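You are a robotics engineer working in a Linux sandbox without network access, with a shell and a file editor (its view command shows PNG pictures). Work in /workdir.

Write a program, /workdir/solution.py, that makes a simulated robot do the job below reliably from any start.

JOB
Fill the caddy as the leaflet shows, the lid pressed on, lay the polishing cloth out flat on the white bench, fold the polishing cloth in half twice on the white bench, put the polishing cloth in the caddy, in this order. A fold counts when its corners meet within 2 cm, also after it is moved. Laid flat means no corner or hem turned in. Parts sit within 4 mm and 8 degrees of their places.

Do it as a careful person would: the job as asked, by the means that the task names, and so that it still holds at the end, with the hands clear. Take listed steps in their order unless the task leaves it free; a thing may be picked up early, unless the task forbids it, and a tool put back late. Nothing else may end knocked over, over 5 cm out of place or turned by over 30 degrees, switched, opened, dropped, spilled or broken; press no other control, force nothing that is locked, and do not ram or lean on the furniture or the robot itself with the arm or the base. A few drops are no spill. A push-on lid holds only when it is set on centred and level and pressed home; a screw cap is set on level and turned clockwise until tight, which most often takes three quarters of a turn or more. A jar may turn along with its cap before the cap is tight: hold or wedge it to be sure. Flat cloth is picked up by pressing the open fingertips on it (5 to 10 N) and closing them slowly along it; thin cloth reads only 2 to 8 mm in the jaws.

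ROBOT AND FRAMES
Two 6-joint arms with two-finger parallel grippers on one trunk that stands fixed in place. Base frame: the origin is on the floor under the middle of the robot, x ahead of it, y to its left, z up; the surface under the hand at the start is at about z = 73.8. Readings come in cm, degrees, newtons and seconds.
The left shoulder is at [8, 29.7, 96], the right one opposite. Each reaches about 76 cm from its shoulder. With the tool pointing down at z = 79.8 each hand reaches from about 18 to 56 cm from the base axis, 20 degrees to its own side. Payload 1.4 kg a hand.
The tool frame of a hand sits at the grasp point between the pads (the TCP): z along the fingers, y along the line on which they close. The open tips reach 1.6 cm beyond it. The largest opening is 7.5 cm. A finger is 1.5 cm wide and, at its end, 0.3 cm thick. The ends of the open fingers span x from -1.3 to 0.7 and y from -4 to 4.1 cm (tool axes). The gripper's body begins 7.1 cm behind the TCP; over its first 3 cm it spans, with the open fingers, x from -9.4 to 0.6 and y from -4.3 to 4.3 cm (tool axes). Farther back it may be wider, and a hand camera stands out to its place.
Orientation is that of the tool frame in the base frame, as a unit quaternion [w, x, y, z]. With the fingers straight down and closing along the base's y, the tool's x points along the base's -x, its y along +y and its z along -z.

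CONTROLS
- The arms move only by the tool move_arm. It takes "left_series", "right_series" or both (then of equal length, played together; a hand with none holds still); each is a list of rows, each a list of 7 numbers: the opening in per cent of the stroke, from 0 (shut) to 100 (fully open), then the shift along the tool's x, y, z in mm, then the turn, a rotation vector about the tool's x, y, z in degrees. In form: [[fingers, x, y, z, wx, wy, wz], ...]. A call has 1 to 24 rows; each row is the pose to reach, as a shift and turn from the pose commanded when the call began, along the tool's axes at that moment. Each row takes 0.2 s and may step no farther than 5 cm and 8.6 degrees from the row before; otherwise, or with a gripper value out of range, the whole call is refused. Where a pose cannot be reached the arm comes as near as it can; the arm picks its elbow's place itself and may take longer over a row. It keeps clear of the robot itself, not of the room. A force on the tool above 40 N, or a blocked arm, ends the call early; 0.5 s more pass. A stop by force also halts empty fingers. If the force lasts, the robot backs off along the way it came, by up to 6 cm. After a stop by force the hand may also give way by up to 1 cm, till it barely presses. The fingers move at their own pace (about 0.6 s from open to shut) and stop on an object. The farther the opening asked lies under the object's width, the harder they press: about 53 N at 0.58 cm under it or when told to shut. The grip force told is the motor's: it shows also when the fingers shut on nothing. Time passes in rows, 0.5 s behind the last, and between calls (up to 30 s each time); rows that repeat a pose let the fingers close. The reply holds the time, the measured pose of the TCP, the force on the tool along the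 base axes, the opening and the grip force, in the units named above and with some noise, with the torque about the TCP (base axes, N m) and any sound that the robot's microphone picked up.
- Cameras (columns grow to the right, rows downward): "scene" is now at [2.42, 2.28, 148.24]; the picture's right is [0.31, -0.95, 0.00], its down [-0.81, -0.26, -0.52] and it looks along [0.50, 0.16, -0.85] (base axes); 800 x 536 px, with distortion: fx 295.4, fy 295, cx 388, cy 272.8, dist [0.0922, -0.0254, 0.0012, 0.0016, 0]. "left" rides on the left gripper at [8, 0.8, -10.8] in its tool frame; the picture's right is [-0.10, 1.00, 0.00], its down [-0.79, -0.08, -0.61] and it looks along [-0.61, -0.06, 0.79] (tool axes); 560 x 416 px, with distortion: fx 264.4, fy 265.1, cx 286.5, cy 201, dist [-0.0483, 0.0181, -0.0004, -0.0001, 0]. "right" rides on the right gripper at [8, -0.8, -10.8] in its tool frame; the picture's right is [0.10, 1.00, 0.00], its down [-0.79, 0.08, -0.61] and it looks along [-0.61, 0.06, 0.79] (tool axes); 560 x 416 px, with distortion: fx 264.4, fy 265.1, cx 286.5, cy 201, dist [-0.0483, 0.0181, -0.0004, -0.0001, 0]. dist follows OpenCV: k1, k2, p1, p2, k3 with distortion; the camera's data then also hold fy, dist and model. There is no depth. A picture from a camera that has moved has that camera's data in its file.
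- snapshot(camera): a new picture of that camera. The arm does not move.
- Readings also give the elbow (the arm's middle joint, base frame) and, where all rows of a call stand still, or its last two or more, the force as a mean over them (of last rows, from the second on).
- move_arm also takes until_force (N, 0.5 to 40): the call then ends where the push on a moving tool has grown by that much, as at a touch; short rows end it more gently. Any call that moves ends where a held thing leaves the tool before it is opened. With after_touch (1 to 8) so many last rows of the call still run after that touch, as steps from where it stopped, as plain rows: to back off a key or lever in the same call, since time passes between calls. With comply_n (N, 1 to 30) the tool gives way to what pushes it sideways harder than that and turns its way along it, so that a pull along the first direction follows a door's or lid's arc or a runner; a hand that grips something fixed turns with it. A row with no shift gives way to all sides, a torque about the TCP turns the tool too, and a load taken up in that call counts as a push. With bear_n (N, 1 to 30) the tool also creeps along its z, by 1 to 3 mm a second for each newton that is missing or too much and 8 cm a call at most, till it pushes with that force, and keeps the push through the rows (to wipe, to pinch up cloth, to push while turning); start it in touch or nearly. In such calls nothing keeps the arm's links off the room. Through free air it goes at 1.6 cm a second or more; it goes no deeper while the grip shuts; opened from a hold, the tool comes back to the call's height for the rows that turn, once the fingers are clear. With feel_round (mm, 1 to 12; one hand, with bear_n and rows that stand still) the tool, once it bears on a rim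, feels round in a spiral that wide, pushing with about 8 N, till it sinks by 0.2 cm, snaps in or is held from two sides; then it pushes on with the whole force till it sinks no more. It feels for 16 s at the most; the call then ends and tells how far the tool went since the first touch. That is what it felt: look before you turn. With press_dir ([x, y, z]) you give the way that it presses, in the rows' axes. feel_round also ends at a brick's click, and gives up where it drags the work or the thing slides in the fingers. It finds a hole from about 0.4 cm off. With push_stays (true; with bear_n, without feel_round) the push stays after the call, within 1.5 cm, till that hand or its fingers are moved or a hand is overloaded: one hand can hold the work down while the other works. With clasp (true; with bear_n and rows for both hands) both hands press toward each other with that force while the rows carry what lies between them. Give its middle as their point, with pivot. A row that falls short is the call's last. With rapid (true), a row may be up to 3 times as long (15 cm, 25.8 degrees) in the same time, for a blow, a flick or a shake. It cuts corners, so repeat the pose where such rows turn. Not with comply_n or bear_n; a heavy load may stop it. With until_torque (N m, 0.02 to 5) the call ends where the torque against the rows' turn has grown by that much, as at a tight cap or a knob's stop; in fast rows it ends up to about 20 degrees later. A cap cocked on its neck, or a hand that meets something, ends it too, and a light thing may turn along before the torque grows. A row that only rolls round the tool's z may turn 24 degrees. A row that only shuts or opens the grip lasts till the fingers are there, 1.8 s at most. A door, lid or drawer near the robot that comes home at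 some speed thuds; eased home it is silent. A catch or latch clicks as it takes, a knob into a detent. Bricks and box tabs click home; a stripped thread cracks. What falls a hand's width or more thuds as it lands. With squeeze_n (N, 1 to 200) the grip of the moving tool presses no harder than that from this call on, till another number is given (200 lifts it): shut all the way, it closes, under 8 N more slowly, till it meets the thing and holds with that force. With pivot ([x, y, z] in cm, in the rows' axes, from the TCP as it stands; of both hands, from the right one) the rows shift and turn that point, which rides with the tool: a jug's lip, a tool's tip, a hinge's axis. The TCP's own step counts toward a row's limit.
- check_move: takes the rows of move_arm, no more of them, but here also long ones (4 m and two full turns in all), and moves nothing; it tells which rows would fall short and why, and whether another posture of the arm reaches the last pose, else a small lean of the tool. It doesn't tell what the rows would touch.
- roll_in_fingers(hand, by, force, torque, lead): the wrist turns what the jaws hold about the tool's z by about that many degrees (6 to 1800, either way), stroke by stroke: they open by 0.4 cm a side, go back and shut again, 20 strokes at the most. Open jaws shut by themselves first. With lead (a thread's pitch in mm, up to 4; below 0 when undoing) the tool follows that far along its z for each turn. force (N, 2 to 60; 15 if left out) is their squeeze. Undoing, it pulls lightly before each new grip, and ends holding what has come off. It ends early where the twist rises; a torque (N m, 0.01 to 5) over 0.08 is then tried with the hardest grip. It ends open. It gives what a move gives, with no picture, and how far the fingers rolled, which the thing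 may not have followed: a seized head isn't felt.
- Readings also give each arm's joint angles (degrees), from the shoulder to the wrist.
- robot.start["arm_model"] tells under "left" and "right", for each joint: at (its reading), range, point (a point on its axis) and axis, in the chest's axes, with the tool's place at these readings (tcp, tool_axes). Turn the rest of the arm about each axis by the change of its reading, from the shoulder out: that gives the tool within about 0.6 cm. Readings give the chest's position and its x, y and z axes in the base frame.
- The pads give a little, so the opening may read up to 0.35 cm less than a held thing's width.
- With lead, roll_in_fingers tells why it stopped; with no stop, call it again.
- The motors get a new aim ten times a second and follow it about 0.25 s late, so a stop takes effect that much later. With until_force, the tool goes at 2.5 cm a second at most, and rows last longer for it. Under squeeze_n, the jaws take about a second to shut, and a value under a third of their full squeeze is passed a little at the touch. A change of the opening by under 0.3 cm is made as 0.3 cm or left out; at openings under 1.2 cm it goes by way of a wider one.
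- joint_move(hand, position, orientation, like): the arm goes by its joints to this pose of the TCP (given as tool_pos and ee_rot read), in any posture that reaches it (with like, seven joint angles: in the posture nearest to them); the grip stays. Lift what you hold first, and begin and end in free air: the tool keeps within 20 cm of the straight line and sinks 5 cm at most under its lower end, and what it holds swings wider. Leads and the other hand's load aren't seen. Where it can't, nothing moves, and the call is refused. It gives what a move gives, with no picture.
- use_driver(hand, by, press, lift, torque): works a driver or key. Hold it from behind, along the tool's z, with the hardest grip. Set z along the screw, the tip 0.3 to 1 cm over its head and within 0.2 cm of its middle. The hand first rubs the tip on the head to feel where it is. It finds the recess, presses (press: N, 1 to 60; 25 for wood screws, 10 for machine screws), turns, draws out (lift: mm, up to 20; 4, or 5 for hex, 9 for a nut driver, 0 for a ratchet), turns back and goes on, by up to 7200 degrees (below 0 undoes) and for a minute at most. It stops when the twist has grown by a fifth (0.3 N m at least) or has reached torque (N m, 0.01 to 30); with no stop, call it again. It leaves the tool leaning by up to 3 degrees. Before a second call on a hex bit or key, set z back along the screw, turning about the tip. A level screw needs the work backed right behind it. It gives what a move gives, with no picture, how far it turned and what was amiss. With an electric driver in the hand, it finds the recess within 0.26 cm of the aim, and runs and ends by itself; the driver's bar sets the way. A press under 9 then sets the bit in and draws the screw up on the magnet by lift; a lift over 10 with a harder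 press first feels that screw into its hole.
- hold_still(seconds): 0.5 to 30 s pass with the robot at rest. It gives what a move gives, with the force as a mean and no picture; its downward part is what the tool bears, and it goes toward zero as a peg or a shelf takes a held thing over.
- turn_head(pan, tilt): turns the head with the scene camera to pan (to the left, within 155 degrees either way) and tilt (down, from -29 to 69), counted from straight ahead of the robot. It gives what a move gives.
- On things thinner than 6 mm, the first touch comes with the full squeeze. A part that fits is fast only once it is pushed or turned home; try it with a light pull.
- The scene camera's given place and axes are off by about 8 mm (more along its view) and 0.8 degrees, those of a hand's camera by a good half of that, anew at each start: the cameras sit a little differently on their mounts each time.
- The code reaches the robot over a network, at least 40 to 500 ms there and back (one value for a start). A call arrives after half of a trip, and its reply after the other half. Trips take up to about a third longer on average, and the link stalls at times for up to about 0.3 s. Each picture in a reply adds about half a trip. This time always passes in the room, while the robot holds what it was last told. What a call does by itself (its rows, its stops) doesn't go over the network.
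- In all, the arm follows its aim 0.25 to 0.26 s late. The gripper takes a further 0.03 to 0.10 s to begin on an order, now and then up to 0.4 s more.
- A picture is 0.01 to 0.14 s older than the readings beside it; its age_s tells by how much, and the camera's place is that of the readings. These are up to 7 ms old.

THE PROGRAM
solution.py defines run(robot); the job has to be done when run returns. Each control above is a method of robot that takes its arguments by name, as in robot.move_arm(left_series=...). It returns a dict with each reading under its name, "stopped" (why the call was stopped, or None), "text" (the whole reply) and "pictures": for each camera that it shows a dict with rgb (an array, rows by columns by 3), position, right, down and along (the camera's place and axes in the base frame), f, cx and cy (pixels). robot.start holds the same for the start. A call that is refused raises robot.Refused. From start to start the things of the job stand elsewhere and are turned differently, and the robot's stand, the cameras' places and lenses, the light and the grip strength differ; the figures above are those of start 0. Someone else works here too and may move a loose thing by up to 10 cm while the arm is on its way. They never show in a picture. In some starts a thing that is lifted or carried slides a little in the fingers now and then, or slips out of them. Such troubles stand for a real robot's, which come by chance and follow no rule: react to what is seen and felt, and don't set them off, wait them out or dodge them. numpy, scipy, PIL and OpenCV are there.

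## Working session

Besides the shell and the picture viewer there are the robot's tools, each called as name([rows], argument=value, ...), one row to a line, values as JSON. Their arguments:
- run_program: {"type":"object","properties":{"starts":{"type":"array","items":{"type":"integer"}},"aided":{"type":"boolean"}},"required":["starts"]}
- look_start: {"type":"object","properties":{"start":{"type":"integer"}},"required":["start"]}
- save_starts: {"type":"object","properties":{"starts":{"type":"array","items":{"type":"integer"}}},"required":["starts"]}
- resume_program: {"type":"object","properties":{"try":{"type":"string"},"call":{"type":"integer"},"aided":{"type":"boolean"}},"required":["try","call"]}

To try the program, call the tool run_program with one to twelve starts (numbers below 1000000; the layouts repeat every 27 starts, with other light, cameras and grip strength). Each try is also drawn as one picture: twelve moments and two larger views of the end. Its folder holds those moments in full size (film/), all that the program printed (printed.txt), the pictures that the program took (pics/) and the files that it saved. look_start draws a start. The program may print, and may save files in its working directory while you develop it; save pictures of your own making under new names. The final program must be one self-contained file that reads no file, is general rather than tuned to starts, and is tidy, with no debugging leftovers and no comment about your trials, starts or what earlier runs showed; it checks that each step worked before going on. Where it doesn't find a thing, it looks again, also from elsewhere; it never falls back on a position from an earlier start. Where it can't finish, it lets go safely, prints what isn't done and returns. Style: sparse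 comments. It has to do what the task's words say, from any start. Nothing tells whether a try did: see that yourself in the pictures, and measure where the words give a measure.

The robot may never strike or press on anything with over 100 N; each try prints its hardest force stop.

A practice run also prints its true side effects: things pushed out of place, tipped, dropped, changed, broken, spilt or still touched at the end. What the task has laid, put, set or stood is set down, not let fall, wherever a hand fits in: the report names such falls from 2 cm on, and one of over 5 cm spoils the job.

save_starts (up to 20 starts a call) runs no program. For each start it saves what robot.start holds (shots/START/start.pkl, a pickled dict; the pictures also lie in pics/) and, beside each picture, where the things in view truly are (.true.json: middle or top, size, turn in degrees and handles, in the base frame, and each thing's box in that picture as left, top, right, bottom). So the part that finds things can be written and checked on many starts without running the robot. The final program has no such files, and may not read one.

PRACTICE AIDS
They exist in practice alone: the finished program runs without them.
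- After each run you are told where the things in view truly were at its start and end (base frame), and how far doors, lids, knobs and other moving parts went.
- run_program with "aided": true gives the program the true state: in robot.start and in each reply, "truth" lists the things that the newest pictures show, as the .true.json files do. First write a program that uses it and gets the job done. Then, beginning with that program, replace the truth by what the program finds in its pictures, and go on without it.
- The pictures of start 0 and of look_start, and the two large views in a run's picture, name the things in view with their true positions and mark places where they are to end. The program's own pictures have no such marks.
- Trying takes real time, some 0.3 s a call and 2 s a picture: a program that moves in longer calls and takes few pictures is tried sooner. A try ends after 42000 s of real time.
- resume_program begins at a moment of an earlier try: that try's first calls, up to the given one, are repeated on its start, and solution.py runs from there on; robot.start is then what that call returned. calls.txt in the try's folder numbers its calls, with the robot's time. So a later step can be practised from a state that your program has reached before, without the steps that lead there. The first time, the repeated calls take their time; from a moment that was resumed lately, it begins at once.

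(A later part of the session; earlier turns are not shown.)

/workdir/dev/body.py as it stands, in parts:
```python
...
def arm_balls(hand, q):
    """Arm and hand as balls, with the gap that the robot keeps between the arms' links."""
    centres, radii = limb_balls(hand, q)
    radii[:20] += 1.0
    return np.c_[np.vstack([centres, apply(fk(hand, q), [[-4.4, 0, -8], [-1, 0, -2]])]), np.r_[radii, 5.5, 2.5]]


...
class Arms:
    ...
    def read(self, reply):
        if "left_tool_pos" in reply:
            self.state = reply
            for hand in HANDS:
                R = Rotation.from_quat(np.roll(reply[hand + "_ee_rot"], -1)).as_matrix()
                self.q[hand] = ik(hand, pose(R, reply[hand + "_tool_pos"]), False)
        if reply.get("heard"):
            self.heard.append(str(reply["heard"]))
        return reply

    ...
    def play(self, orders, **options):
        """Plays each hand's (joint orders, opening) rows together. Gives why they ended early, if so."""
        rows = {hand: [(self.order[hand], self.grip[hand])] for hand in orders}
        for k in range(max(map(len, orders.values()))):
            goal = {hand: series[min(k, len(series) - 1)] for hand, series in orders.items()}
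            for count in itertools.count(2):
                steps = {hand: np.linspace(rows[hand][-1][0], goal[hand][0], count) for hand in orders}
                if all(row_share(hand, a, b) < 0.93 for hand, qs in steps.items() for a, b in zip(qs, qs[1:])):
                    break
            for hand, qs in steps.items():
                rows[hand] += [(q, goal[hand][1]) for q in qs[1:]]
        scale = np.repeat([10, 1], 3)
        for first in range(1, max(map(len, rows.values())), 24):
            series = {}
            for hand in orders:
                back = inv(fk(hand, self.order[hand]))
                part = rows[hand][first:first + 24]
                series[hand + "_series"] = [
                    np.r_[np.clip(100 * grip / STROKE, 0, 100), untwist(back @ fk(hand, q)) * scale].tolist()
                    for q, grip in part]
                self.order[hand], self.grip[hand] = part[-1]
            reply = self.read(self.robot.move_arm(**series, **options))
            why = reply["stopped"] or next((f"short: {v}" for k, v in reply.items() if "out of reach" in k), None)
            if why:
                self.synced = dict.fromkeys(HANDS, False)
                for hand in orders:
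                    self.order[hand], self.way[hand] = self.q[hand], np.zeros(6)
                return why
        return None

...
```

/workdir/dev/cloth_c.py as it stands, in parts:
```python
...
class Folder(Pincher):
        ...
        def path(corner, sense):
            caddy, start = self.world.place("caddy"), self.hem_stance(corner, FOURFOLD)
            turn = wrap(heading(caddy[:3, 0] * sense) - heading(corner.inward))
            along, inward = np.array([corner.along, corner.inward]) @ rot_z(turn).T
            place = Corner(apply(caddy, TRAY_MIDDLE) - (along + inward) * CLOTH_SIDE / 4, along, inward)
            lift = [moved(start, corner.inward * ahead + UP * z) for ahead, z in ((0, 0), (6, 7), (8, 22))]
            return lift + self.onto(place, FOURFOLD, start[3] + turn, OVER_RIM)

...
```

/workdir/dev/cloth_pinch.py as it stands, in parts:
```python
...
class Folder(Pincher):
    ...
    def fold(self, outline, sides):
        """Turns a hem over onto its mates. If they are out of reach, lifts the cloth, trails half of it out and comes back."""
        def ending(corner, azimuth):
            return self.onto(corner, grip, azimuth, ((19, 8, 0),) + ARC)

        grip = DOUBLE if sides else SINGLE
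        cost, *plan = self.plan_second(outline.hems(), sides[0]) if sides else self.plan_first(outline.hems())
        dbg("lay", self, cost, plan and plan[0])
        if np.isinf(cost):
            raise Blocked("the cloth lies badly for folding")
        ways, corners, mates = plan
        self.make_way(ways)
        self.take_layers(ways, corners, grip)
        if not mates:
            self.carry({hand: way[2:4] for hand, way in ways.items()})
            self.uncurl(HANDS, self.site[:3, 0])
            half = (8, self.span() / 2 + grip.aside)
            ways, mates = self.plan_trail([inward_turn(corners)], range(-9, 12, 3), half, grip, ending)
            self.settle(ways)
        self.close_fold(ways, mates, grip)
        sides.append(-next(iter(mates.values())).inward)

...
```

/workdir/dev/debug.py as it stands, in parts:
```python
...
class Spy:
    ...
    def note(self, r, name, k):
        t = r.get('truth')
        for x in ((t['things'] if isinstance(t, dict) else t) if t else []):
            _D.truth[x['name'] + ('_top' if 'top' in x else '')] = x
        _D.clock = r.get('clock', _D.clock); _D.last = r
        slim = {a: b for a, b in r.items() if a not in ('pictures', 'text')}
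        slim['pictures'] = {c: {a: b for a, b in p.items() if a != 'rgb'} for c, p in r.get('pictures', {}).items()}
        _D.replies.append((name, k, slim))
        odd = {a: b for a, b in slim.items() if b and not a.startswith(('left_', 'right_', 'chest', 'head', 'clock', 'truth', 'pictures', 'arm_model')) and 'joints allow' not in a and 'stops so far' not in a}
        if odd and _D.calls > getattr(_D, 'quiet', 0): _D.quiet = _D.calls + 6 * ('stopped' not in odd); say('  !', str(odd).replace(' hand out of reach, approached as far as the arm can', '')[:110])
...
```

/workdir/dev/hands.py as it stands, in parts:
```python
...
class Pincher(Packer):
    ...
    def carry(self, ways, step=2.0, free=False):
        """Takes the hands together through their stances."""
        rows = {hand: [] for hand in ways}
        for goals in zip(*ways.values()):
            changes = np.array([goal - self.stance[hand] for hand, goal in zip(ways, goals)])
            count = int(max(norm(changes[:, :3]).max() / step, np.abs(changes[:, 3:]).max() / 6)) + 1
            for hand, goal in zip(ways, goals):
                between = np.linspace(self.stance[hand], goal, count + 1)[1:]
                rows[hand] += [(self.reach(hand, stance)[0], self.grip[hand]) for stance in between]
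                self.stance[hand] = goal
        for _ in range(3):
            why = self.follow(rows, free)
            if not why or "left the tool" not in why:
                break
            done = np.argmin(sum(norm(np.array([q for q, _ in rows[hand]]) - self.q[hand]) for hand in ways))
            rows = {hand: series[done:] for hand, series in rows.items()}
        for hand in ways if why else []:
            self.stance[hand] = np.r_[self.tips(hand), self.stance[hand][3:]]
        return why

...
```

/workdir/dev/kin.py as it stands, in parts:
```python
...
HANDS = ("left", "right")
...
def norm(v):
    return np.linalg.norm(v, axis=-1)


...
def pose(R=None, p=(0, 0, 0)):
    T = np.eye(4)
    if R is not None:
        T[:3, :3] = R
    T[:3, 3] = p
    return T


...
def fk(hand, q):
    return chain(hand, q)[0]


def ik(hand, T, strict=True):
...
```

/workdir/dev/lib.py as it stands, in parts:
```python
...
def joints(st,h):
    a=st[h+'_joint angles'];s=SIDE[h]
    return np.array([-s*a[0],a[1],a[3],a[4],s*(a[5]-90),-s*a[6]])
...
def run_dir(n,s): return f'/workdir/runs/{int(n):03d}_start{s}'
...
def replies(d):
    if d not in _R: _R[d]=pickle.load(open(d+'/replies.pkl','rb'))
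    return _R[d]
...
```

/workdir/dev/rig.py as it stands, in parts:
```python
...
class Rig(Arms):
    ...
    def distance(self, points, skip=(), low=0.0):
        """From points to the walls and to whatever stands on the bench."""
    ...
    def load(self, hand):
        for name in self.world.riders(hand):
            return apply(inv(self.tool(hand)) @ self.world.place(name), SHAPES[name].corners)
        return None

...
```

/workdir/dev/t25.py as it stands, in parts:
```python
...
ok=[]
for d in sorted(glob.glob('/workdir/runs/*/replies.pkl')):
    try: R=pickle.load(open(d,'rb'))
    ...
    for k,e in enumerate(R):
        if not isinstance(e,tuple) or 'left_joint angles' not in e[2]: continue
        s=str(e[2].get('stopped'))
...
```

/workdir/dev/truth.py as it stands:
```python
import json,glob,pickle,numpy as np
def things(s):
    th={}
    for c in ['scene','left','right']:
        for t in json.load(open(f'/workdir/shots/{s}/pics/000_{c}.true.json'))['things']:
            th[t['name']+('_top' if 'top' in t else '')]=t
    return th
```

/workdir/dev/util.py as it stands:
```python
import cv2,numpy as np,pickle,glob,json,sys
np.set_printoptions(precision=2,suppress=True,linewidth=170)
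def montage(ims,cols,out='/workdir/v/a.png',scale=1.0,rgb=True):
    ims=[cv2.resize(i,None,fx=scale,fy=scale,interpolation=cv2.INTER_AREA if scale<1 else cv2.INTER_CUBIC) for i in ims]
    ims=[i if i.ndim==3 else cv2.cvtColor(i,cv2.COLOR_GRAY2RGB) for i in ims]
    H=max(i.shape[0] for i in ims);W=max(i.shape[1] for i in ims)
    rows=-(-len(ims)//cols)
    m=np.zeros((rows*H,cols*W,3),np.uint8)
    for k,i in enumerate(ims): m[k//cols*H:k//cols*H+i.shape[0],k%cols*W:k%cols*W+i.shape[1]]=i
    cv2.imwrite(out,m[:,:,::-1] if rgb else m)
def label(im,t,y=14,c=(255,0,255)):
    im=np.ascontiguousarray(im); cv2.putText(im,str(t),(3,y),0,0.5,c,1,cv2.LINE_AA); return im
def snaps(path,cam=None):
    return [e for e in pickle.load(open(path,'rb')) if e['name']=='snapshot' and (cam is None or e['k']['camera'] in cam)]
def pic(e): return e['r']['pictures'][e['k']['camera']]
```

```bash
cd /workdir/dev && cat > t37.py <<'E'
from lib import *
import re
ev=[];ok=[]
for d in sorted(glob.glob('/workdir/runs/*')):
    if not os.path.exists(d+'/replies.pkl'): continue
    try: R=pickle.load(open(d+'/replies.pkl','rb'))
    except Exception: continue
    for n,x in enumerate(R):
        if len(x)!=3: continue
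        name,k,r=x
        if name!='move_arm' or 'left_joint angles' not in r: continue
        q={h:joints(r,h) for h in HANDS}
        o=[(a.split()[0],b) for a,b in r.items() if 'out of reach' in a]
        for h,b in o: ev.append((d.split('/')[-1],n,h,b,q))
        if r.get('stopped') and 'left the tool' not in r['stopped'] and 'grown' not in r['stopped']: ev.append((d.split('/')[-1],n,'left' if 'left hand' in r['stopped'] else 'right',r['stopped'],q))
        if not o: ok.append(q)
pickle.dump((ev,ok),open('ev.pkl','wb'));print(len(ev),len(ok))
seen=set()
for d,n,h,b,q in ev:
    if ('joint' in b or 'blocked' in b or 'posture' in b or 'stretched' in b) and int(d[:3])>=46 and (d,h,b[-60:-45]) not in seen and (d,n-2) not in seen:
        print(d,n,h[0],q[h].round().astype(int),re.sub(r'\(1 is at the shoulder\)|row \d+ \(|degrees|; the commanded.*','',b)[:70])
    seen.add((d,n))
E
python t37.py | awk '{k=$1$3; if (c[k]++<3) print}' | head -70
```

```text
1400 41692
046_start0 685 l [ 53  24 125  25 -52 -30] stopped in left hand): the arm was blocked (forearm on something outsi
046_start11 455 r [ 21  46  15  84  12 -60] row 12: the arm can't take that pose from this posture; short by 1.3 c
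046_start3 230 r [ 24  67  51  48  21 -60] row 1: the arm can't take that pose from this posture; short by 0.0 cm
046_start3 341 r [ 24  66  53  46  20 -60] row 1: the arm can't take that pose from this posture; short by 0.0 cm
046_start3 469 r [ 24  67  50  48  22 -60] row 1: the arm can't take that pose from this posture; short by 0.0 cm
046_start3 502 l [-12  74  35  67 -14  87] row 1: the arm can't take that pose from this posture; short by 0.0 cm
046_start3 675 l [-16  51  13  81   2  84] row 14: the arm can't take that pose from this posture; short by 0.6 c
046_start8 403 l [-11  77  18  70 -23  81] row 1: the arm can't take that pose from this posture; short by 2.8 cm
052_start0 291 l [ 62  28 141  -6 -45 -31] stopped in left hand): the arm was blocked
052_start0 436 r [ 33 -55 173   2  -1  -1] row 1: joint 3 at its end ; short by 1.1 cm and 7.0 )
052_start0 466 r [ 33 -55 173   2  -1  -1] row 1: joint 3 at its end ; short by 1.1 cm and 7.0 )
052_start0 478 r [ 33 -55 173   2  -1  -1] row 1: joint 3 at its end ; short by 1.1 cm and 7.0 )
052_start15 191 l [ -8  68  21  69 -41  58] row 1: the arm can't take that pose from this posture; short by 1.2 cm
052_start15 337 r [ 22  79  17  61  31 -54] row 6: the arm can't take that pose from this posture; short by 0.5 cm
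052_start4 347 r [ 20  60  64  34  32 -60] row 1: the arm can't take that pose from this posture; short by 0.0 cm
052_start6 150 r [44 66 17 84 -1 16] row 23: joint 4 at its end ; short by 1.0 cm and 1.0 )
052_start6 352 r [ 68  51  65  88 -24  17] row 13: joint 4 at its end ; short by 1.1 cm and 2.0 )
052_start6 353 l [  0 -50 122  87  -5  67] row 16: joint 4 at its end ; short by 1.2 cm and 3.0 )
052_start6 500 r [ 22  62  54  54  12 -54] row 1: the arm can't take that pose from this posture; short by 0.0 cm
053_start11 158 r [-31  69  19  84  13  60] row 23: joint 4 at its end ; short by 0.5 cm and 1.0 )
054_start3 221 r [67 96 14  8  1 32] row 6: the arm is stretched; short by 1.1 cm and 0.0 )
054_start3 226 r [67 95 12 17  3 30] row 6: the arm is stretched; short by 1.2 cm and 1.0 )
054_start3 229 r [66 89 18 20  3 30] row 2: the arm is stretched; short by 2.3 cm and 1.0 )
056_start28 462 l [  2  64  53  83 -19  89] row 1: the arm can't take that pose from this posture; short by 0.0 cm
056_start30 247 r [ 26  73  38  54  21 -58] row 1: the arm can't take that pose from this posture; short by 0.0 cm
056_start30 327 l [-13  71  45  82 -16  86] row 1: the arm can't take that pose from this posture; short by 0.0 cm
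056_start31 619 r [ 23  66  48  50  22 -59] row 1: the arm can't take that pose from this posture; short by 0.0 cm
066_start2 85 l [-18  64  65   6 -11  10] row 1: the arm can't take that pose from this posture; short by 0.0 cm
066_start26 98 l [-71  74  32  47   1   4] row 1: the arm can't take that pose from this posture; short by 0.0 cm
066_start26 318 l [-31  54  70  25 -38  45] stopped in left hand): the arm was blocked
066_start3 83 r [38 76 37 27  4 -7] row 1: the arm is stretched; short by 0.0 cm and 4.0 )
066_start3 251 r [ 41  76  37  38 -24  95] row 1: the arm can't take that pose from this posture; short by 0.0 cm
066_start3 288 r [38 77 37 27  4 -7] row 1: the arm is stretched; short by 0.0 cm and 3.0 )
066_start4 174 r [ 34  69  45  39  13 -28] row 1: the arm can't take that pose from this posture; short by 0.0 cm
066_start4 276 r [ 31  56  79  -2  25 -25] row 1: the arm can't take that pose from this posture; short by 0.0 cm
066_start4 311 r [ 32  57  78  -2  24 -24] row 1: the arm can't take that pose from this posture; short by 0.0 cm
070_start55 441 l [ 12  75  34  68  -6 -61] row 1: the arm can't take that pose from this posture; short by 0.0 cm
070_start57 234 r [ 28  75  36  58  11 -58] row 1: the arm can't take that pose from this posture; short by 0.0 cm
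070_start58 248 r [ 19  60  63  38  32 -61] row 1: the arm can't take that pose from this posture; short by 0.0 cm
070_start72 80 r [11 75 41  7  1  3] stopped in right hand): the arm was blocked
071_start15 14 l [-32  29  78  72   0  58] stopped in left hand): the arm was blocked (arm near the other arm)
071_start15 29 l [-32  26  83  59 -19  55] stopped in left hand): the arm was blocked (hand on the other arm)
071_start15 82 l [-32  23  88  52 -12  34] stopped in left hand): the arm was blocked (hand on the other arm)
097_start112 262 r [ 19  60  62  39  33 -61] row 1: the arm can't take that pose from this posture; short by 0.0 cm
097_start114 303 r [ 21  60  63  41  23 -54] row 1: the arm can't take that pose from this posture; short by 0.0 cm
097_start121 301 l [-6 79 19 66 40 61] row 1: the arm can't take that pose from this posture; short by 1.0 cm
097_start121 304 l [33 20  2 88 25 18] stopped in left hand): the arm was blocked (hand on something outside)
097_start121 305 l [33 19  4 87 25 18] row 1: joint 3, 4 at its end ; short by 1.4 cm and 2.0 )
097_start121 319 r [ 60 -18  75  87   3  -4] row 19: joint 4 at its end ; short by 1.1 cm and 1.0 )
110_start62 15 l [-25  76  34  62   3  18] stopped in left hand): the arm was blocked (arm near the other arm)
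```

```bash
cd /workdir/dev && ./lg 97 121 296 308 ' obs \|touch' 200; python - <<'E'
from lib import *
R=replies(run_dir(97,121))
for n in (299,300,301,302,303,304,305,306,314,316,318,323,324,325,326,330,331):
    r=R[n][2]
    if 'left_joint angles' in r: print(n,R[n][0],r['left_joint angles'],ik('left',pose(Rotation.from_quat(np.roll(r['left_ee_rot'],-1)).as_matrix(),r['left_tool_pos']),False).round())
d=pickle.load(open('/workdir/shots/0/start.pkl','rb'));print([j['range'] for j in d['arm_model']['left']['joints']] if 'joints' in d['arm_model']['left'] else d['arm_model']['left'].keys())
print({k:v for k,v in R[301][2].items() if 'reach' in k or 'allow' in k})
E
```

```text
296 534s ! {'right': 'row 24 (row 24: the arm would meet the other arm; short by 0.7 cm and 1.0 degrees)'}
296 534s follow l n24 [-0.43 -0.39 0.33 2.26 -2.56 -0.1 ] r n24 [-1.78 -0.84 1.27 -3.72 0.12 -1.66] short: row 24 (row 24: the arm would meet the other arm; short by 0.7 cm and 1.0 degrees)
298 539s follow l n27 [ 25.35 -93.46 82.4 18.98 -2.9 27.51] r n27 [ 39.3 -30.19 -2.58 25.72 -6.54 39. ] short: row 1 (row 1: the arm would meet the other arm; short by 1.4 cm and 3.0 d
300 546s follow l n11 [ 2.09 5.01 -8.73 0.73 3.57 3.87] r n11 [-0.9 -6.6 12.07 -0.28 -1.75 -3.91] 
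300 546s route left 72 0.30 [1.5 2.6]
301 547s follow l n69 [-67.12 126.68 -80.95 -14.8 40.07 60.98] short: row 1 (row 1: the arm can't take that pose from this posture; short by 1.0 cm and 2.0 degrees)
302 549s follow l n1 [ 0.48 3.09 -2.27 1.84 -0.03 0.28] 
302 549s route left 72 0.05 [1.03 2.6 ]
304 561s ! {'stopped': 'stopped in row 24 (left hand): the arm was blocked (hand on something outside); the commanded pos
304 561s follow l n61 [-28.17 55.95 -74.16 -4.8 25.03 17.94] stopped in row 24 (left hand): the arm was blocked (hand on something outside); the commanded pose is now the measured one
304 561s route left 43 0.30 [-2.03 2.6 ]
305 562s ! {'left': 'row 1 (row 1: joint 3, 4 at its end (1 is at the shoulder); short by 1.4 cm and 2.0 degrees)'}
305 562s follow l n19 [ -3.13 57.15 -76.22 -2.84 24.98 17.79] short: row 1 (row 1: joint 3, 4 at its end (1 is at the shoulder); short by 1.4 cm and 2.0 degrees)
306 564s follow l n1 [-0.4 -2.12 1.77 10.93 -0.54 -2.09] 
306 564s route left 43 0.30 [-2.07 2.6 ]
307 565s follow l n26 [ -2.95 53.66 -74.53 -16.06 22.45 14.58] short: row 2 (row 2: joint 3 at its end (1 is at the shoulder); short by 1.2 cm and 2.0 degrees)
308 567s follow l n1 [-0.23 3.07 -6.15 4.56 -0.05 -1.06] 
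308 567s route left 46 0.30 [-1.88 2.6 ]
299 move_arm [-17.1, -12.2, 0.0, 114.1, 79.2, 122.8, -82.7] [ 17. -12. 114.  79.  33.  83.]
300 move_arm [6.9, 77.5, 0.0, 24.3, 64.1, 128.3, -58.3] [-7. 77. 25. 64. 38. 58.]
301 move_arm [6.2, 78.9, 0.0, 18.6, 65.5, 130.1, -60.9] [-6. 79. 19. 65. 40. 61.]
302 move_arm [5.8, 85.7, 0.0, 8.8, 47.0, 130.0, -61.3] [-6. 82. 17. 43. 40. 61.]
303 move_arm [-10.6, 42.8, 0.0, 2.2, 88.0, 121.4, -44.2] [11. 32. 25. 76. 31. 44.]
304 move_arm [-32.7, 19.7, 0.0, 1.8, 87.5, 115.1, -17.9] [33.  8. 26. 75. 25. 18.]
305 move_arm [-32.7, 18.8, 0.0, 4.1, 87.2, 115.1, -17.7] [33.  9. 24. 77. 25. 18.]
306 move_arm [-32.4, 18.4, 0.0, 2.3, 76.0, 114.4, -15.6] [32.  7. 26. 64. 24. 16.]
314 move_arm [-30.6, 9.0, 0.0, 2.3, 49.7, 92.9, -1.0] [30. -2. 25. 38.  3.  1.]
316 move_arm [-28.5, 8.6, 0.0, 1.5, 35.4, 92.9, -0.8] [29. -3. 26. 23.  3.  1.]
318 move_arm [-28.8, 8.6, 0.0, 2.3, 10.9, 92.1, 0.1] [29. -2. 25. -0.  2. -0.]
324 move_arm [-28.2, 12.3, 0.0, 1.4, 14.6, 91.9, -1.2] [28.  0. 26.  2.  2.  1.]
325 move_arm [-27.7, 12.0, 0.0, 3.2, -10.7, 91.8, -1.5] [ 28.   2.  24. -21.   2.   1.]
326 move_arm [-26.4, 17.0, 0.0, 1.9, -4.6, 91.8, -5.0] [ 26.   5.  26. -17.   2.   5.]
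330 move_arm [-22.4, 37.6, 0.0, 0.7, 16.1, 97.1, -23.6] [22. 25. 27.  2.  7. 23.]
331 move_arm [-23.1, 35.1, 0.0, 2.5, 17.5, 97.0, -22.8] [23. 24. 25.  6.  7. 23.]
dict_keys(['at', 'range', 'point', 'axis', 'slides', 'tcp', 'tool_axes'])
{'left hand out of reach, approached as far as the arm can': "row 1 (row 1: the arm can't take that pose from this posture; short by 1.0 cm and 2.0 degrees)", "left joints allow a turn about the tool's z of": [50.0, 0.0]}
```

```bash
cd /workdir/dev && cat > t38.py <<'E'
from lib import *
from collections import Counter
ev,ok=pickle.load(open('ev.pkl','rb'))
N=np.r_[np.repeat(['upper','elbow','fore','wrist','motor','stalk','cam'],5),['palm','fing']]
def pair(q):
    a,b=(arm_balls(h,q[h]) for h in HANDS);D=spatial.distance.cdist(a[:,:3],b[:,:3])-a[:,3:]-b[:,3];i,j=np.unravel_index(D.argmin(),D.shape);return D.min(),N[i]+'-'+N[j]
G={}
for d,n,h,b,q in ev:
    if 'meet the other arm' in b:
        v,p=pair(q);G.setdefault(p,{}).setdefault(d,[]).append(v)
for p,x in G.items(): print(p,np.sort([np.min(v) for v in x.values()]).round(1))
O={}
for q in ok[::2]:
    if norm(fk('left',q['left'])[:3,3]-fk('right',q['right'])[:3,3])<45:
        v,p=pair(q)
        if v<3: O.setdefault(p,[]).append(v)
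for p,x in O.items(): print('ok',p,len(x),np.percentile(x,[0,5,25]).round(1))
E
python t38.py; grep -rn "check_move" *.py | grep -v state.py | cut -c1-220 | head -5
```

```text
cam-wrist [3.8]
wrist-wrist [1.  2.5 3.3]
fore-palm [1.2]
wrist-fing [-0.2  1.3  1.3  1.4  1.5  1.5  1.7]
wrist-elbow [3.3 3.7 4. ]
wrist-fore [2.8]
elbow-wrist [3.1 3.5 5.7]
fore-upper [-1.9]
elbow-palm [-0.1  1.3  2.6]
upper-palm [-0.1  4.1]
palm-palm [-1.   2.2]
palm-cam [-0.5]
upper-wrist [0.7 1.1]
wrist-palm [-1.3]
palm-wrist [3.3 3.9]
fore-wrist [-3.  3.]
upper-fing [4.1]
ok wrist-wrist 9 [1.  1.  1.2]
ok wrist-palm 6 [-1.1 -0.6  1.1]
ok wrist-elbow 1 [3. 3. 3.]
ok palm-palm 102 [-3.   0.7  1.5]
ok upper-wrist 8 [0.7 0.7 1.2]
ok cam-palm 57 [0.6 0.8 1.2]
ok wrist-fing 5 [-0.3  0.2  2.5]
ok wrist-upper 5 [-0.9 -0.9 -0.9]
ok fing-palm 3 [1.2 1.3 1.8]
ok elbow-palm 7 [0.4 0.4 0.8]
ok palm-wrist 1 [2.5 2.5 2.5]
ok elbow-wrist 5 [2.1 2.1 2.1]
ok upper-palm 1 [1.1 1.1 1.1]
ok fore-palm 2 [2.7 2.7 2.7]
ok fing-fing 13 [-2.9 -2.8 -1.9]
ok cam-fing 6 [-1.3 -1.   0.1]
ok fore-wrist 2 [0.2 0.2 0.3]
e3.py:7:        a=robot.check_move(right_series=[[100.,*(t[:3]*10).tolist(),*t[3:].tolist()]])
```

```bash
cd /workdir/dev && cat e3.py; grep -l "check_move" /workdir/runs/*/calls.txt | head -3; f=$(grep -l "check_move" /workdir/runs/*/calls.txt | head -1); head -c 900 $(dirname $f)/printed.txt; ls $(dirname $f); grep check_move $f | head -3 | cut -c1-300
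```

```text
def run(robot):
    r = Rig(robot)
    h='right'
    q0=r.q(h)
    for d in ([0,5,0,0,0,0],[0,0,-5,0,0,0],[0,0,0,-8,0,0],[0,4,-6,0,0,0],[0,4,-6,-5,0,0],[0,20,-40,-5,0,0]):
        t=untwist(inv(r.aim[h])@fk(h,q0+d))
        a=robot.check_move(right_series=[[100.,*(t[:3]*10).tolist(),*t[3:].tolist()]])
        print(d,{k:v for k,v in a.items() if k not in('truth','text','pictures')})
/workdir/runs/003_start0/calls.txt
/workdir/runs/008_start26/calls.txt
['Refused', 'start']
== joint_move 0.81 ['stopped', 'text', 'clock', 'left_tool_pos', 'left_ee_rot', 'left_wrist_force', 'left_wrist_torque', 'left_finger_gap', 'left_finger_force', 'left_joint angles', 'left_elbow', 'right_tool_pos', 'right_ee_rot', 'right_wrist_force', 'right_wrist_torque', 'right_finger_gap', 'right_finger_force', 'right_joint angles', 'right_elbow', 'chest position', 'chest axes', 'head pan, tilt', 'truth', 'pictures'] []
clock: 1.5
left_tool_pos: [23.31, 53.09, 99.32]
left_ee_rot: [0.151, -0.427, 0.89, 0.044]
left_wrist_force: [6.3, -8.8, -1.5]
left_wrist_torque: [1.02, 0.33, -0.25]
left_finger_gap: 7.42
left_finger_force: 0.1
left_joint angles: [-55.0, -3.2, 0.0, 104.3, 61.2, 85.9, -3.0]
left_elbow: [6.31, 30.41, 122.43]
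right_tool_pos: [27.23, -0.95, 96.11]
right_ee_rot: [0.001, -0.002, 1.0, 0.01]
right_wrist_force: [0.5, -0.4, 0.4]
right_wrist_torque: [-0.02, 0.0calls.txt
film
film.png
log.pkl
pics
printed.txt
solution.py
15 12.4 s check_move
```

```bash
cd /workdir/dev && grep -A6 "== check_move" /workdir/runs/003_start0/printed.txt | cut -c1-500; head -c 1800 /workdir/runs/008_start26/printed.txt; echo; cat parts.py
```

```text
== check_move 0.12  []
right hand would fall short: row 2 (row 2: the arm can't take that pose from this posture; short by 25.5 cm and 0.0 degrees; no clear posture reaches the last pose from here)
== move_arm 0.68  []
clock: 13.8
left_tool_pos: [23.4, 52.95, 99.25]
left_ee_rot: [0.153, -0.424, 0.892, 0.033]
left_wrist_force: [6.3, -6.1, -2.6]
[0, 5, 0, 0, 0, 0] {'stopped': None, 'right hand would fall short': "row 1 (row 1: the arm would meet the robot's body; short by 1.1 cm and 3.0 degrees; another posture of the arm reaches the last pose)"}
[0, 0, -5, 0, 0, 0] {'stopped': None, 'right hand would fall short': "row 1 (row 1: the arm would meet the robot's body; short by 3.9 cm and 5.0 degrees; no clear posture reaches the last pose from here; it does with the tool turned by [-3.0, 15.0, -3.0] degrees about the base axes)"}
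[0, 0, 0, -8, 0, 0] {'stopped': None, 'every row is in reach': ''}
[0, 4, -6, 0, 0, 0] {'stopped': None, 'right hand would fall short': "row 1 (row 1: the arm would meet the robot's body; short by 3.4 cm and 2.0 degrees; no clear posture reaches the last pose from here; it does with the tool turned by [-3.0, 15.0, -2.0] degrees about the base axes)"}
[0, 4, -6, -5, 0, 0] {'stopped': None, 'right hand would fall short': "row 1 (row 1: the arm would meet the robot's body; short by 5.5 cm and 8.0 degrees; another posture of the arm reaches the last pose)"}
[0, 20, -40, -5, 0, 0] {'stopped': None, 'right hand would fall short': "row 1 (row 1: the arm would meet the robot's body; short by 26.3 cm and 25.0 degrees; another posture of the arm reaches the last pose)"}



# ---------------------------------------------------------------- filling the caddy

PAD = np.array([0.0, 0.0, 0.9])
TIPS_AT = {"tin": 2.85, "lid": 0.22, "brush": 8.3, "flask": 3.5, "cork": 2.95}
LID_SEAT = 3.5
TILTS = (-24, -12, 0, 12, 24, 34, 42, 49)
SURE = {"caddy": 0.7, "tin": 0.55, "lid": 0.62, "brush": 0.52, "flask": 0.52, "cork": 0.68, "stand": 0.68}


class Grasp:
    """The tool's pose in a part's axes, and the part's width there."""

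    def __init__(self, name, azimuth, tilt):
        shape, R = SHAPES[name], tool_axes(azimuth, tilt)
        self.azimuth, self.tilt = azimuth, tilt
        self.T = pose(R, np.r_[-(R @ PAD)[:2], TIPS_AT[name] + tip_drop(R)])
        self.width = 2 * (np.abs(R[:2, 1]) @ shape.half[:2] if isinstance(shape, Box) else shape.radius)
        self.opening = min(self.width + 2.0, STROKE)


class Packer(Rig):
    def unfold(self, hand, goal):
        """Takes a folded arm's camera round its own shoulder, reaching out no farther than is needed."""
        for _ in range(8):
            q = self.q[hand]
            way = through(q, np.r_[goal[0], q[1:3], 5, 0, 0], goal - [0, 0, 0, 20, 0, 0])
            if q[2] < 150 or not self.go(hand, thinned(hand, way, 0.4)):
                return
            self.go(hand, [self.q[hand] - [0, 0, 0, 4, 0, 0]])

    def find_room(self):
        """Draws the arms in, then finds the bench and the leaflet."""
        pan, tilt = self.state["head pan, tilt"]
        ways = {}
        for hand in HANDS:
            tucked = np.array([pan + 5 * SIDE[hand], -48, 100, 80, 0, 0])
            self.unfold(hand, tucked)
            T = self.tool(hand)
            rise = self.line(hand, shifted(T, UP * max(0, 96 - T[2, 3])), 3, ease=False)
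            ways[hand] = [(q, self.grip[hand]) for q in thinned(hand, [*rise, *through(rise[-1], tucked)])]
        self.follow(ways)
        for hand in HANDS:
            self.sync(hand)
        for turn in (0, -12, 12, 0):
            if turn or "bench" in self.world.slot:
                self.read(self.robot.turn_head(pan=pan + turn, tilt=tilt))
            view = self.look()
            level = 74.0
            self.world.reset("bench", find_bench(view, level) + [level], [1.5, 1.5, 1.5, 1.0])
            if self.observe(view, "bench", 0.6) >= 0.6:
                break
        else:
            raise Trouble("the bench wasn't found")
        self.balance(view)
        score, T = find_leaflet(view, self.bench)
        if score > 0.35:
            self.world.put("leaflet", T)
        self.survey()

    def calibrate(self, hand):
        """Learns where a hand truly is by looking at the things that the head has seen."""
        self.park([OTHER[hand]])
        things = [self.world.place(name)[:3, 3] for name in self.world.riders(None) if name != "leaflet"]
        middle, count = np.mean(things, 0), 0
        for aside, far in ((0, 32), (-14, 28), (10, 28), (0, 40), (-20, 40)):
            if self.peer(hand, middle + self.bench[:3, 1] * aside, far):
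                view = self.look(hand)
                support = self.world.observe_all(view)
                dbg("calibrate", self, hand, support, self.world.joint_error(hand, self.q[hand]))
                if support >= 0.25:
                    count += 1
                    for name in ["bench"] + self.world.riders(None):
                        if name == "bench" or (name != "leaflet" and self.in_sight(view, name) > 0.5):
                            self.observe(view, name, 0.6)
            if count == 2:
                return

    def track(self, view, name):
        """Finds a thing on the bench afresh; forgets it if its place shows empty."""
        world = self.world
        taken = [(other, world.place(other)) for other in world.riders(None)
                 if other == "caddy" != name or {name, other} == {"stand", "cork"}]
        score, T = find_thing(view, name, self.bench, taken)
        if name in PARTS and name != "lid" and score < 0.74:
            lying = find_thing(view, name, self.bench, taken, True)
            score, T = lying if lying[0] > score + 0.08 else (score, T)
        dbg("track", self, view, name, score, T)
        if score < SURE[name]:
            if name in PARTS and name in world.on and self.in_sight(view, name) > 0.7:
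                world.forget(name)
            return False
        upright = T[2, 2] > 0.9
        spin = 0.0 if upright and isinstance(SHAPES[name], Lathe) else 4.0
        same = name in world.on and world.on[name] is None
        if same:
            d = untwist(inv(world.place(name)) @ T)
            period = {"cork": 180, "stand": 90}.get(name, 360)
            same = norm(d[:3]) < 1.5 and abs(wrap(norm(d[3:]), period)) < 12
        if same:
            world.loosen(name, [0.12, 0.12, 0, 0, 0, spin / 6])
        else:
            world.put(name, T if spin else pose(p=T[:3, 3]), [1.0, 1.0, 0, 0, 0, spin])
        if self.observe(view, name) < 0.5 and same:
            world.put(name, T if spin else pose(p=T[:3, 3]), [1.0, 1.0, 0, 0, 0, spin])
            self.observe(view, name)
        return True

    def survey(self, wanted=("caddy",)):
        """Looks over the bench with the head; for what is missing, with the arms elsewhere and then from the hands."""
        def missing():
            return [name for name in wanted if name not in self.world.on]

        unseen = plane_grid(self.bench @ pose(p=[-13, 0, 0]), (20, 45), 5).reshape(-1, 3)
        for attempt in range(3):
            self.park(watch=unseen)
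            view = self.look()
            self.scan(view, missing() if attempt else ("caddy",) + PARTS + ("stand",))
            if not attempt:
                self.heap = heap_points(view, self.bench, ~self.cover(view, "bench"))
            unseen = unseen[~view.shows(view.project(unseen))]
            if not missing() or not len(unseen):
                break
        for hand, aside in (("right", -22), ("left", 18), ("right", 0), ("left", 0), ("right", -36)):
            if missing():
                self.park([OTHER[hand]])
                if self.peer(hand, apply(self.bench, [-16, aside, 0])):
                    view = self.look(hand)
                    self.world.observe_all(view)
                    self.scan(view, missing())
        if missing():
            raise Trouble(f"the {missing()[0]} wasn't found")

    def scan(self, view, names):
        for name in names:
            if self.world.on.get(name) is None:
                self.track(view, name)

    def peer(self, hand, point, far=30.0):
        """Points a hand's camera at a spot."""
        qs, cost = [], []
        ahead = heading(point - arm_root(hand))
        for tilt in (-30, -15, 0, 15):
            for turn in (-50, -25, 0, 25, 50):
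                R = tool_axes(ahead + turn, tilt)
                q = self.solve(hand, pose(R, point - R @ apply(self.world.mount(hand), [0, -0.25 * far, far])))
                if q is not None:
                    qs.append(q)
                    cost.append(abs(tilt + 15) + 0.4 * abs(turn))
        cost = np.array(cost) + 1e3 * (self.room(hand, qs, STROKE) < 2) if qs else [1e3]
        return np.min(cost) < 1e3 and not self.travel(hand, qs[np.argmin(cost)], STROKE)

    # Planning

    def seat(self, name, turn=0.0):
        """Where a part belongs, turned about its axis."""
        if name == "lid":
            return self.world.place("tin") @ pose(rot_z(turn), UP * LID_SEAT)
        return self.world.place("caddy") @ pose(rot_z(turn), [POCKET[name], POCKET_ROW, CADDY_FLOOR])

    def holds(self, name, T, tilts, taking):
        """How good each (hand, tilt, azimuth) is for taking or leaving the part at T."""
        shape, found = SHAPES[name], {}
        for hand in HANDS:
            trials = {}
            for tilt in tilts:
                for azimuth in range(0, 360, 90 if isinstance(shape, Box) else 10):
                    grasp = Grasp(name, azimuth, tilt)
                    tool = T @ grasp.T
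                    if abs(tool[2, 1]) > 0.1 or tool[2, 2] > -0.4:
                        continue
                    qs = [self.solve(hand, shifted(tool, UP * z)) for z in (-0.5, 4.0)]
                    if qs[0] is not None and qs[1] is not None:
                        gap = round(grasp.opening if taking else grasp.width + 0.7, 1)
                        trials.setdefault(gap, []).append((tilt, azimuth, self.solve(hand, tool, False), qs[1]))
            for gap, entries in trials.items():
                skip = [name, OTHER[hand]] + ["tin"] * (name == "lid" and not taking)
                low, high = (self.room(hand, [e[k] for e in entries], gap, skip=skip) for k in (2, 3))
                for (tilt, azimuth, q, above), room in zip(entries, np.minimum(low, high)):
                    slack = np.min([np.minimum(v - JOINT_MIN, JOINT_MAX - v) for v in (q, above)])
                    if room > 0.25:
                        found[hand, tilt, azimuth] = (-3 * max(0, 1.5 - room) ** 2 - 0.03 * max(0, 10 - slack) ** 2
                                                      - (tilt / 45) ** 2 - (q[4] / 90) ** 2 - (q[5] / 130) ** 2)
        return found

    def transfer(self, name, takes, leaves):
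        """The best way to take and leave with one grasp: (score, hand, grasp, turn at the end)."""
        period = 180 if isinstance(SHAPES[name], Box) else 1
        ends = {}
        for (hand, tilt, azimuth), score in leaves.items():
            key = (hand, tilt, azimuth % period)
            ends[key] = max(ends.get(key, (-np.inf, 0)), (score, azimuth))
        best = (-np.inf,)
        for (hand, tilt, azimuth), score in takes.items():
            end, final = ends.get((hand, tilt, azimuth % period), (-np.inf, 0))
            if score + end > best[0]:
                best = (score + end, hand, Grasp(name, azimuth, tilt), final - azimuth)
        return best

    def free_spots(self, name, count):
        spots = plane_grid(self.bench @ pose(p=[-15, -4, 0]), (13, 28), 2.0).reshape(-1, 3)
        free = np.minimum(*(self.distance(spots + UP * z, [name]) for z in (1, 4)))
        reach = np.max([np.abs(norm(spots[:, :2] - arm_root(hand)[:2]) - 38) for hand in HANDS], 0)
        chosen = []
        for k in np.argsort(0.2 * reach - free):
            if free[k] > SHAPES[name].radius + 1.5 and all(norm(spots[k] - other) > 9 for other in chosen):
                chosen.append(spots[k])
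        return chosen[:count]

    def plan(self, name):
        """The next move of a part: (hand, grasp, turn, bench pose or None for its seat)."""
        T = self.world.place(name)
        tilts = TILTS if T[2, 2] > 0.9 else (-62, -54, -46, 54, 60, 66)
        takes = self.holds(name, T, tilts, True)
        leaves = self.holds(name, self.seat(name), TILTS, False)
        best = self.transfer(name, takes, leaves) + (None,)
        if best[0] < -5:
            for spot in self.free_spots(name, 7):
                for turn in range(0, 180, 30) if isinstance(SHAPES[name], Box) else [0]:
                    relay = pose(rot_z(turn), spot)
                    first = self.transfer(name, takes, self.holds(name, relay, tilts, False))
                    if first[0] - 2 > best[0]:
                        score = first[0] - 2 + max(self.transfer(name, self.holds(name, relay, TILTS, True), leaves)[0], -40)
                        best = max(best, (score, *first[1:], relay), key=by_score)
        dbg("plan", self, name, best, len(takes), len(leaves))
        if not np.isfinite(best[0]) or not leaves:
            raise Trouble(f"no hand can bring the {name} to its place")
        return best[1:]

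    # Handling

    def sight(self, hand, name):
        """Looks at a loose part from close by. False if it isn't where it was thought to be."""
        view = self.look(hand)
        before = self.world.place(name)
        self.world.loosen(name, [0.15, 0.15, 0, 0, 0, 1.0 * (isinstance(SHAPES[name], Box) or before[2, 2] < 0.9)])
        for other in self.world.riders(None):
            if other in ("leaflet", name) or self.in_sight(view, other) < 0.6:
                continue
            if norm(self.world.place(other)[:3, 3] - before[:3, 3]) < 14 + SHAPES[other].radius:
                if self.observe(view, other) < 0.35:
                    self.track(view, other)
        if self.observe(view, name) < 0.5 and not self.track(view, name):
            return False
        d = untwist(inv(before) @ self.world.place(name))
        return norm(d[:3]) < 2.5 and norm(d[3:]) < 15

    def pick(self, hand, name, grasp):
        world = self.world

        def goal(over):
            T = world.place(name) @ grasp.T
            T = shifted(T, UP * max(0, world.level + 0.2 + tip_drop(T) - T[2, 3]))
            top = apply(world.place(name), SHAPES[name].corners)[:, 2].max()
            return T if over is None else shifted(T, UP * (top + over + tip_drop(T) - T[2, 3]))

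        self.park([OTHER[hand]])
        if self.travel(hand, goal(3.5), grasp.opening) or not self.sight(hand, name):
            raise Slip(f"the {name} wasn't where it had been seen")
        for _ in range(3):
            if self.glide(hand, goal(1.0)) or not self.sight(hand, name):
                raise Slip(f"the {name} has moved")
            if norm((self.tool(hand) - goal(1.0))[:2, 3]) < 0.45:
                break
        if self.room(hand, [self.solve(hand, goal(None), False)], grasp.opening, skip=[name])[0] < 0:
            raise Slip(f"something stands in the way of the {name}")
        why = self.glide(hand, goal(None), 0.8, free=False)
        for _ in range(2):
            if not why and norm((self.tool(hand) - goal(None))[:3, 3] * [1, 1, 2 if name == "lid" else 1]) > 0.25:
                why = self.glide(hand, goal(None), 0.5, free=False)
        dbg("at", self, hand, "grasp", goal(None))
        if not why:
            self.jaws(hand, 0.0, 3, squeeze_n=200)
        if why or abs(self.gap(hand) - grasp.width + 0.25) > 0.7:
            self.jaws(hand, grasp.opening)
            self.glide(hand, shifted(self.tool(hand), UP * 6))
            raise Slip(f"the {name} wasn't gripped")
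        tool = self.tool(hand)
        T = world.place(name)
        middle = apply(inv(tool) @ T, UP * grasp.T[2, 3])
        boxy = isinstance(SHAPES[name], Box)
        self.doubt[hand][1:4, 0, 0] += 0.15
        world.put(name, shifted(T, -tool[:3, 1] * middle[1]), [0.25, 0.2, 0.15, 1.5, 1.5, 4.0 if boxy else 1.5], hand)
        self.glide(hand, shifted(tool, UP * 1.6), 0.8)
        self.see_held(self.look(hand), name)

    def see_held(self, view, name):
        hand, world = view.hand, self.world
        if self.gap(hand) > 1.0:
            for doubt, need in (([0.04, 0.02, 0.04, 0.2, 0.5, 0.2], 0.52), ([0.5, 0.1, 0.5, 1.5, 8, 1.5], 0.45)):
                world.loosen(name, doubt)
                if self.observe(view, name, need) >= need:
                    return
        raise Slip(f"the {name} has slipped")

    def see_seat(self, view, name):
        world = self.world
        for doubt in ([0.02, 0.02, 0, 0, 0, 0.1], [0.7, 0.7, 0, 0, 0, 3]):
            world.loosen("caddy", doubt)
            if self.observe(view, "caddy", 0.5) >= 0.5:
                if name == "lid":
                    self.observe(view, "tin", 0.6)
                return True
        return False

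    def tool_for(self, hand, name, T):
        """The tool's pose that brings the held part to T; a round part keeps the jaws' own turn."""
        held = inv(self.tool(hand)) @ self.world.place(name)
        return T @ inv(held)

    def align(self, hand, name, turn, height):
        """Holds the part over its seat, by eye."""
        for attempt in range(7):
            why = self.glide(hand, self.tool_for(hand, name, shifted(self.seat(name, turn), UP * height)), 0.7)
            view = self.look(hand)
            self.see_held(view, name)
            if why or not self.see_seat(view, name):
                return False
            miss = untwist(inv(shifted(self.seat(name, turn), UP * height)) @ self.world.place(name))
            dbg("align", self, name, miss)
            if norm(miss[:3]) > 2.5:
                return False
            if norm(miss[:2]) < 0.07 + 0.012 * attempt and abs(miss[2]) < 0.3 and norm(miss[3:]) < 1.5:
                break
        return True

    def bring(self, hand, name, turn, height):
        """Carries the part to just over its seat, also if the caddy has been moved meanwhile."""
        for _ in range(3):
            over = self.tool_for(hand, name, shifted(self.seat(name, turn), UP * (height + 1.8)))
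            if norm((self.world.tool(hand, self.solve(hand, over, False)) - over)[:3, 3]) > 1:
                break
            self.travel(hand, over)
            view = self.look(hand)
            self.see_held(view, name)
            if self.see_seat(view, name) and self.align(hand, name, turn, height):
                return
            self.glide(hand, shifted(self.tool(hand), UP * 4))
            if not any(self.track(self.look(camera), "caddy") for camera in (None, hand)):
                break
        raise Slip(f"the place for the {name} wasn't reached")

    def lower(self, hand, name, T):
        """Lowers the held part toward T. Gives how far above it has stayed."""
        self.glide(hand, self.tool_for(hand, name, T), 0.4, free=False)
        return self.world.place(name)[2, 3] - T[2, 3]

    def enter(self, hand, name, turn):
        """Lowers the part's foot into its pocket. Where it stands on the rim instead, that tells its true height."""
        def sunk(x):
            return CADDY_TOP - (inv(self.world.place("caddy", x)) @ self.world.place(name, x))[2:3, 3]

        for depth in (0.7, 1.0):
            self.lower(hand, name, shifted(self.seat(name, turn), UP * (POCKET_DEPTH - depth)))
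            view = self.look(hand)
            self.see_held(view, name)
            self.see_seat(view, name)
            dbg("align", self, name + " in", untwist(inv(self.seat(name, turn)) @ self.world.place(name)))
            if sunk(self.world.x)[0] > 0.55:
                return True
        self.world.learn(sunk, self.world.keys_of(view) + ["bench", name], [0.15])
        return False

    def insert(self, hand, name, turn):
        for _ in range(6):
            self.bring(hand, name, turn, POCKET_DEPTH + 0.35)
            for push, enough in ((0.15, 0.2), (0.6, 0.3), (1.2, 0.5)) if self.enter(hand, name, turn) else ():
                if self.lower(hand, name, shifted(self.seat(name, turn), -UP * push)) - push < enough:
                    self.release(hand, name, self.seat(name, turn), "caddy")
                    return True
            rise = self.seat(name)[2, 3] + POCKET_DEPTH + 1 - self.world.place(name)[2, 3]
            self.glide(hand, shifted(self.tool(hand), UP * rise))
        raise Slip(f"the {name} didn't go into its pocket")

    def press(self, hand, forces):
        """Pushes straight down, harder and harder, till something snaps home."""
        q = self.q[hand]
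        for force in forces:
            order = self.pushing(hand, q, -UP * force)
            why = self.play({hand: [(between, self.grip[hand]) for between in np.linspace(self.order[hand], order, 4)[1:]]})
            dbg("say", self, hand, f"press {force}")
            if why or self.snapped() or norm((fk(hand, q) - fk(hand, self.q[hand]))[:2, 3]) > 0.8:
                break
        q = self.q[hand]
        self.play({hand: [(self.pushing(hand, q, -UP * share * force), self.grip[hand]) for share in (0.6, 0.25, 0)]})
        self.way[hand] = np.zeros(6)
        return self.snapped()

    def snapped(self):
        return any("snap" in sound or "click" in sound for sound in self.heard)

    def cap(self, hand, turn):
        """Sets the lid on the tin and presses it home, if need be with the shut fingertips."""
        self.bring(hand, "lid", turn, SHAPES["tin"].height - LID_SEAT + 0.3)
        self.heard = []
        self.lower(hand, "lid", shifted(self.seat("lid", turn), UP * 0.2))
        home = self.press(hand, (4, 10, 16, 22, 28))
        self.release(hand, "lid", self.seat("lid", turn), "caddy")
        if not home:
            R = self.tool(hand)[:3, :3]
            tips = FINGER_OUTLINE[2:] * [1, 0, 1] @ R.T
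            over = pose(R, apply(self.seat("lid"), UP * SHAPES["lid"].height) - tips[np.argmin(tips[:, 2])])
            self.jaws(hand, 0.0)
            self.glide(hand, shifted(over, UP * 1.5))
            self.glide(hand, over, 0.5, free=False)
            home = self.press(hand, (8, 16, 24, 32))
            self.glide(hand, shifted(over, UP * 3.5))
            self.jaws(hand, STROKE)
        return home

    def release(self, hand, name, T, on=None):
        boxy = isinstance(SHAPES[name], Box)
        self.jaws(hand, min(self.gap(hand) + 1.0, STROKE), 3)
        self.world.put(name, T, [0.1, 0.1, 0.05, 0.5, 0.5, 2.0 * boxy] if on else [0.4, 0.4, 0, 0, 0, 3.0 * boxy], on)
        self.doubt[hand][1:4, 0, 0] += 0.15
        tool = self.tool(hand)
        top = apply(T, SHAPES[name].corners)[:, 2].max()
        self.glide(hand, shifted(tool, UP * (top + 2.5 + tip_drop(tool) - tool[2, 3])), 1.0)

    def set_down(self, hand, name, T):
        self.travel(hand, self.tool_for(hand, name, shifted(T, UP * 2.0)))
        self.see_held(self.look(hand), name)
        self.lower(hand, name, shifted(T, UP * 0.7))
        for push in np.arange(0.1, 1.6, 0.35):
            if self.lower(hand, name, shifted(T, -UP * push)) > 0.3:
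                break
        self.release(hand, name, T)

    def seated(self, hand, name):
        """Whether the part is seen to sit in its place."""
        for camera in (hand, None):
            view = self.look(camera)
            self.see_seat(view, None)
            self.world.loosen(name, [0.1, 0.1, 0.25, 2, 2, 0])
            if self.observe(view, name, 0.45) >= 0.45:
                miss = inv(self.seat(name)) @ self.world.place(name)
                dbg("align", self, name + " seated", untwist(miss))
                return norm(miss[:3, 3]) < 0.4 and miss[2, 2] > np.cos(np.radians(8))
            self.park()
        self.world.forget(name)
        return False

    def unload(self, hand):
        """After a mishap: puts down what the hand may still hold."""
        for name in self.world.riders(hand):
            if self.gap(hand) > 1.0:
                tool, here = self.tool(hand), self.world.place(name)
                drop = here[2, 3] - apply(here, SHAPES[name].corners)[:, 2].min()
                spots = sorted(self.free_spots(name, 12), key=lambda spot: norm(spot - here[:3, 3]))
                for spot in spots:
                    turn = rot_z(heading(spot - arm_root(hand)) - heading(tool[:3, 3] - arm_root(hand)))
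                    T = pose(turn @ here[:3, :3], spot + UP * drop)
                    q = self.solve(hand, self.tool_for(hand, name, T))
                    if q is not None and self.room(hand, [q], self.gap(hand) + 1)[0] > 0.3:
                        self.travel(hand, self.tool_for(hand, name, shifted(T, UP * 3)))
                        for push in np.arange(-2.0, 1.6, 0.5):
                            if self.lower(hand, name, shifted(T, -UP * push)) > 0.4:
                                break
                        break
                self.release(hand, name, self.world.place(name))
            self.world.forget(name)

    def fit(self, name):
        """Brings one part to its place and sees that it sits there."""
        for _ in range(9):
            if name not in self.world.on:
                self.survey(("caddy", name))
            hand, grasp, turn, relay = self.plan(name)
            try:
                self.pick(hand, name, grasp)
                if relay is not None:
                    self.set_down(hand, name, relay @ pose(rot_z(turn)))
                    continue
                home = self.cap(hand, turn) if name == "lid" else self.insert(hand, name, turn)
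                if self.seated(hand, name) and home:
                    return
            except Slip as slip:
                dbg("slip", self, slip)
                self.unload(hand)
                self.survey(("caddy", name))
        raise Trouble(f"the {name} isn't in its place")
```

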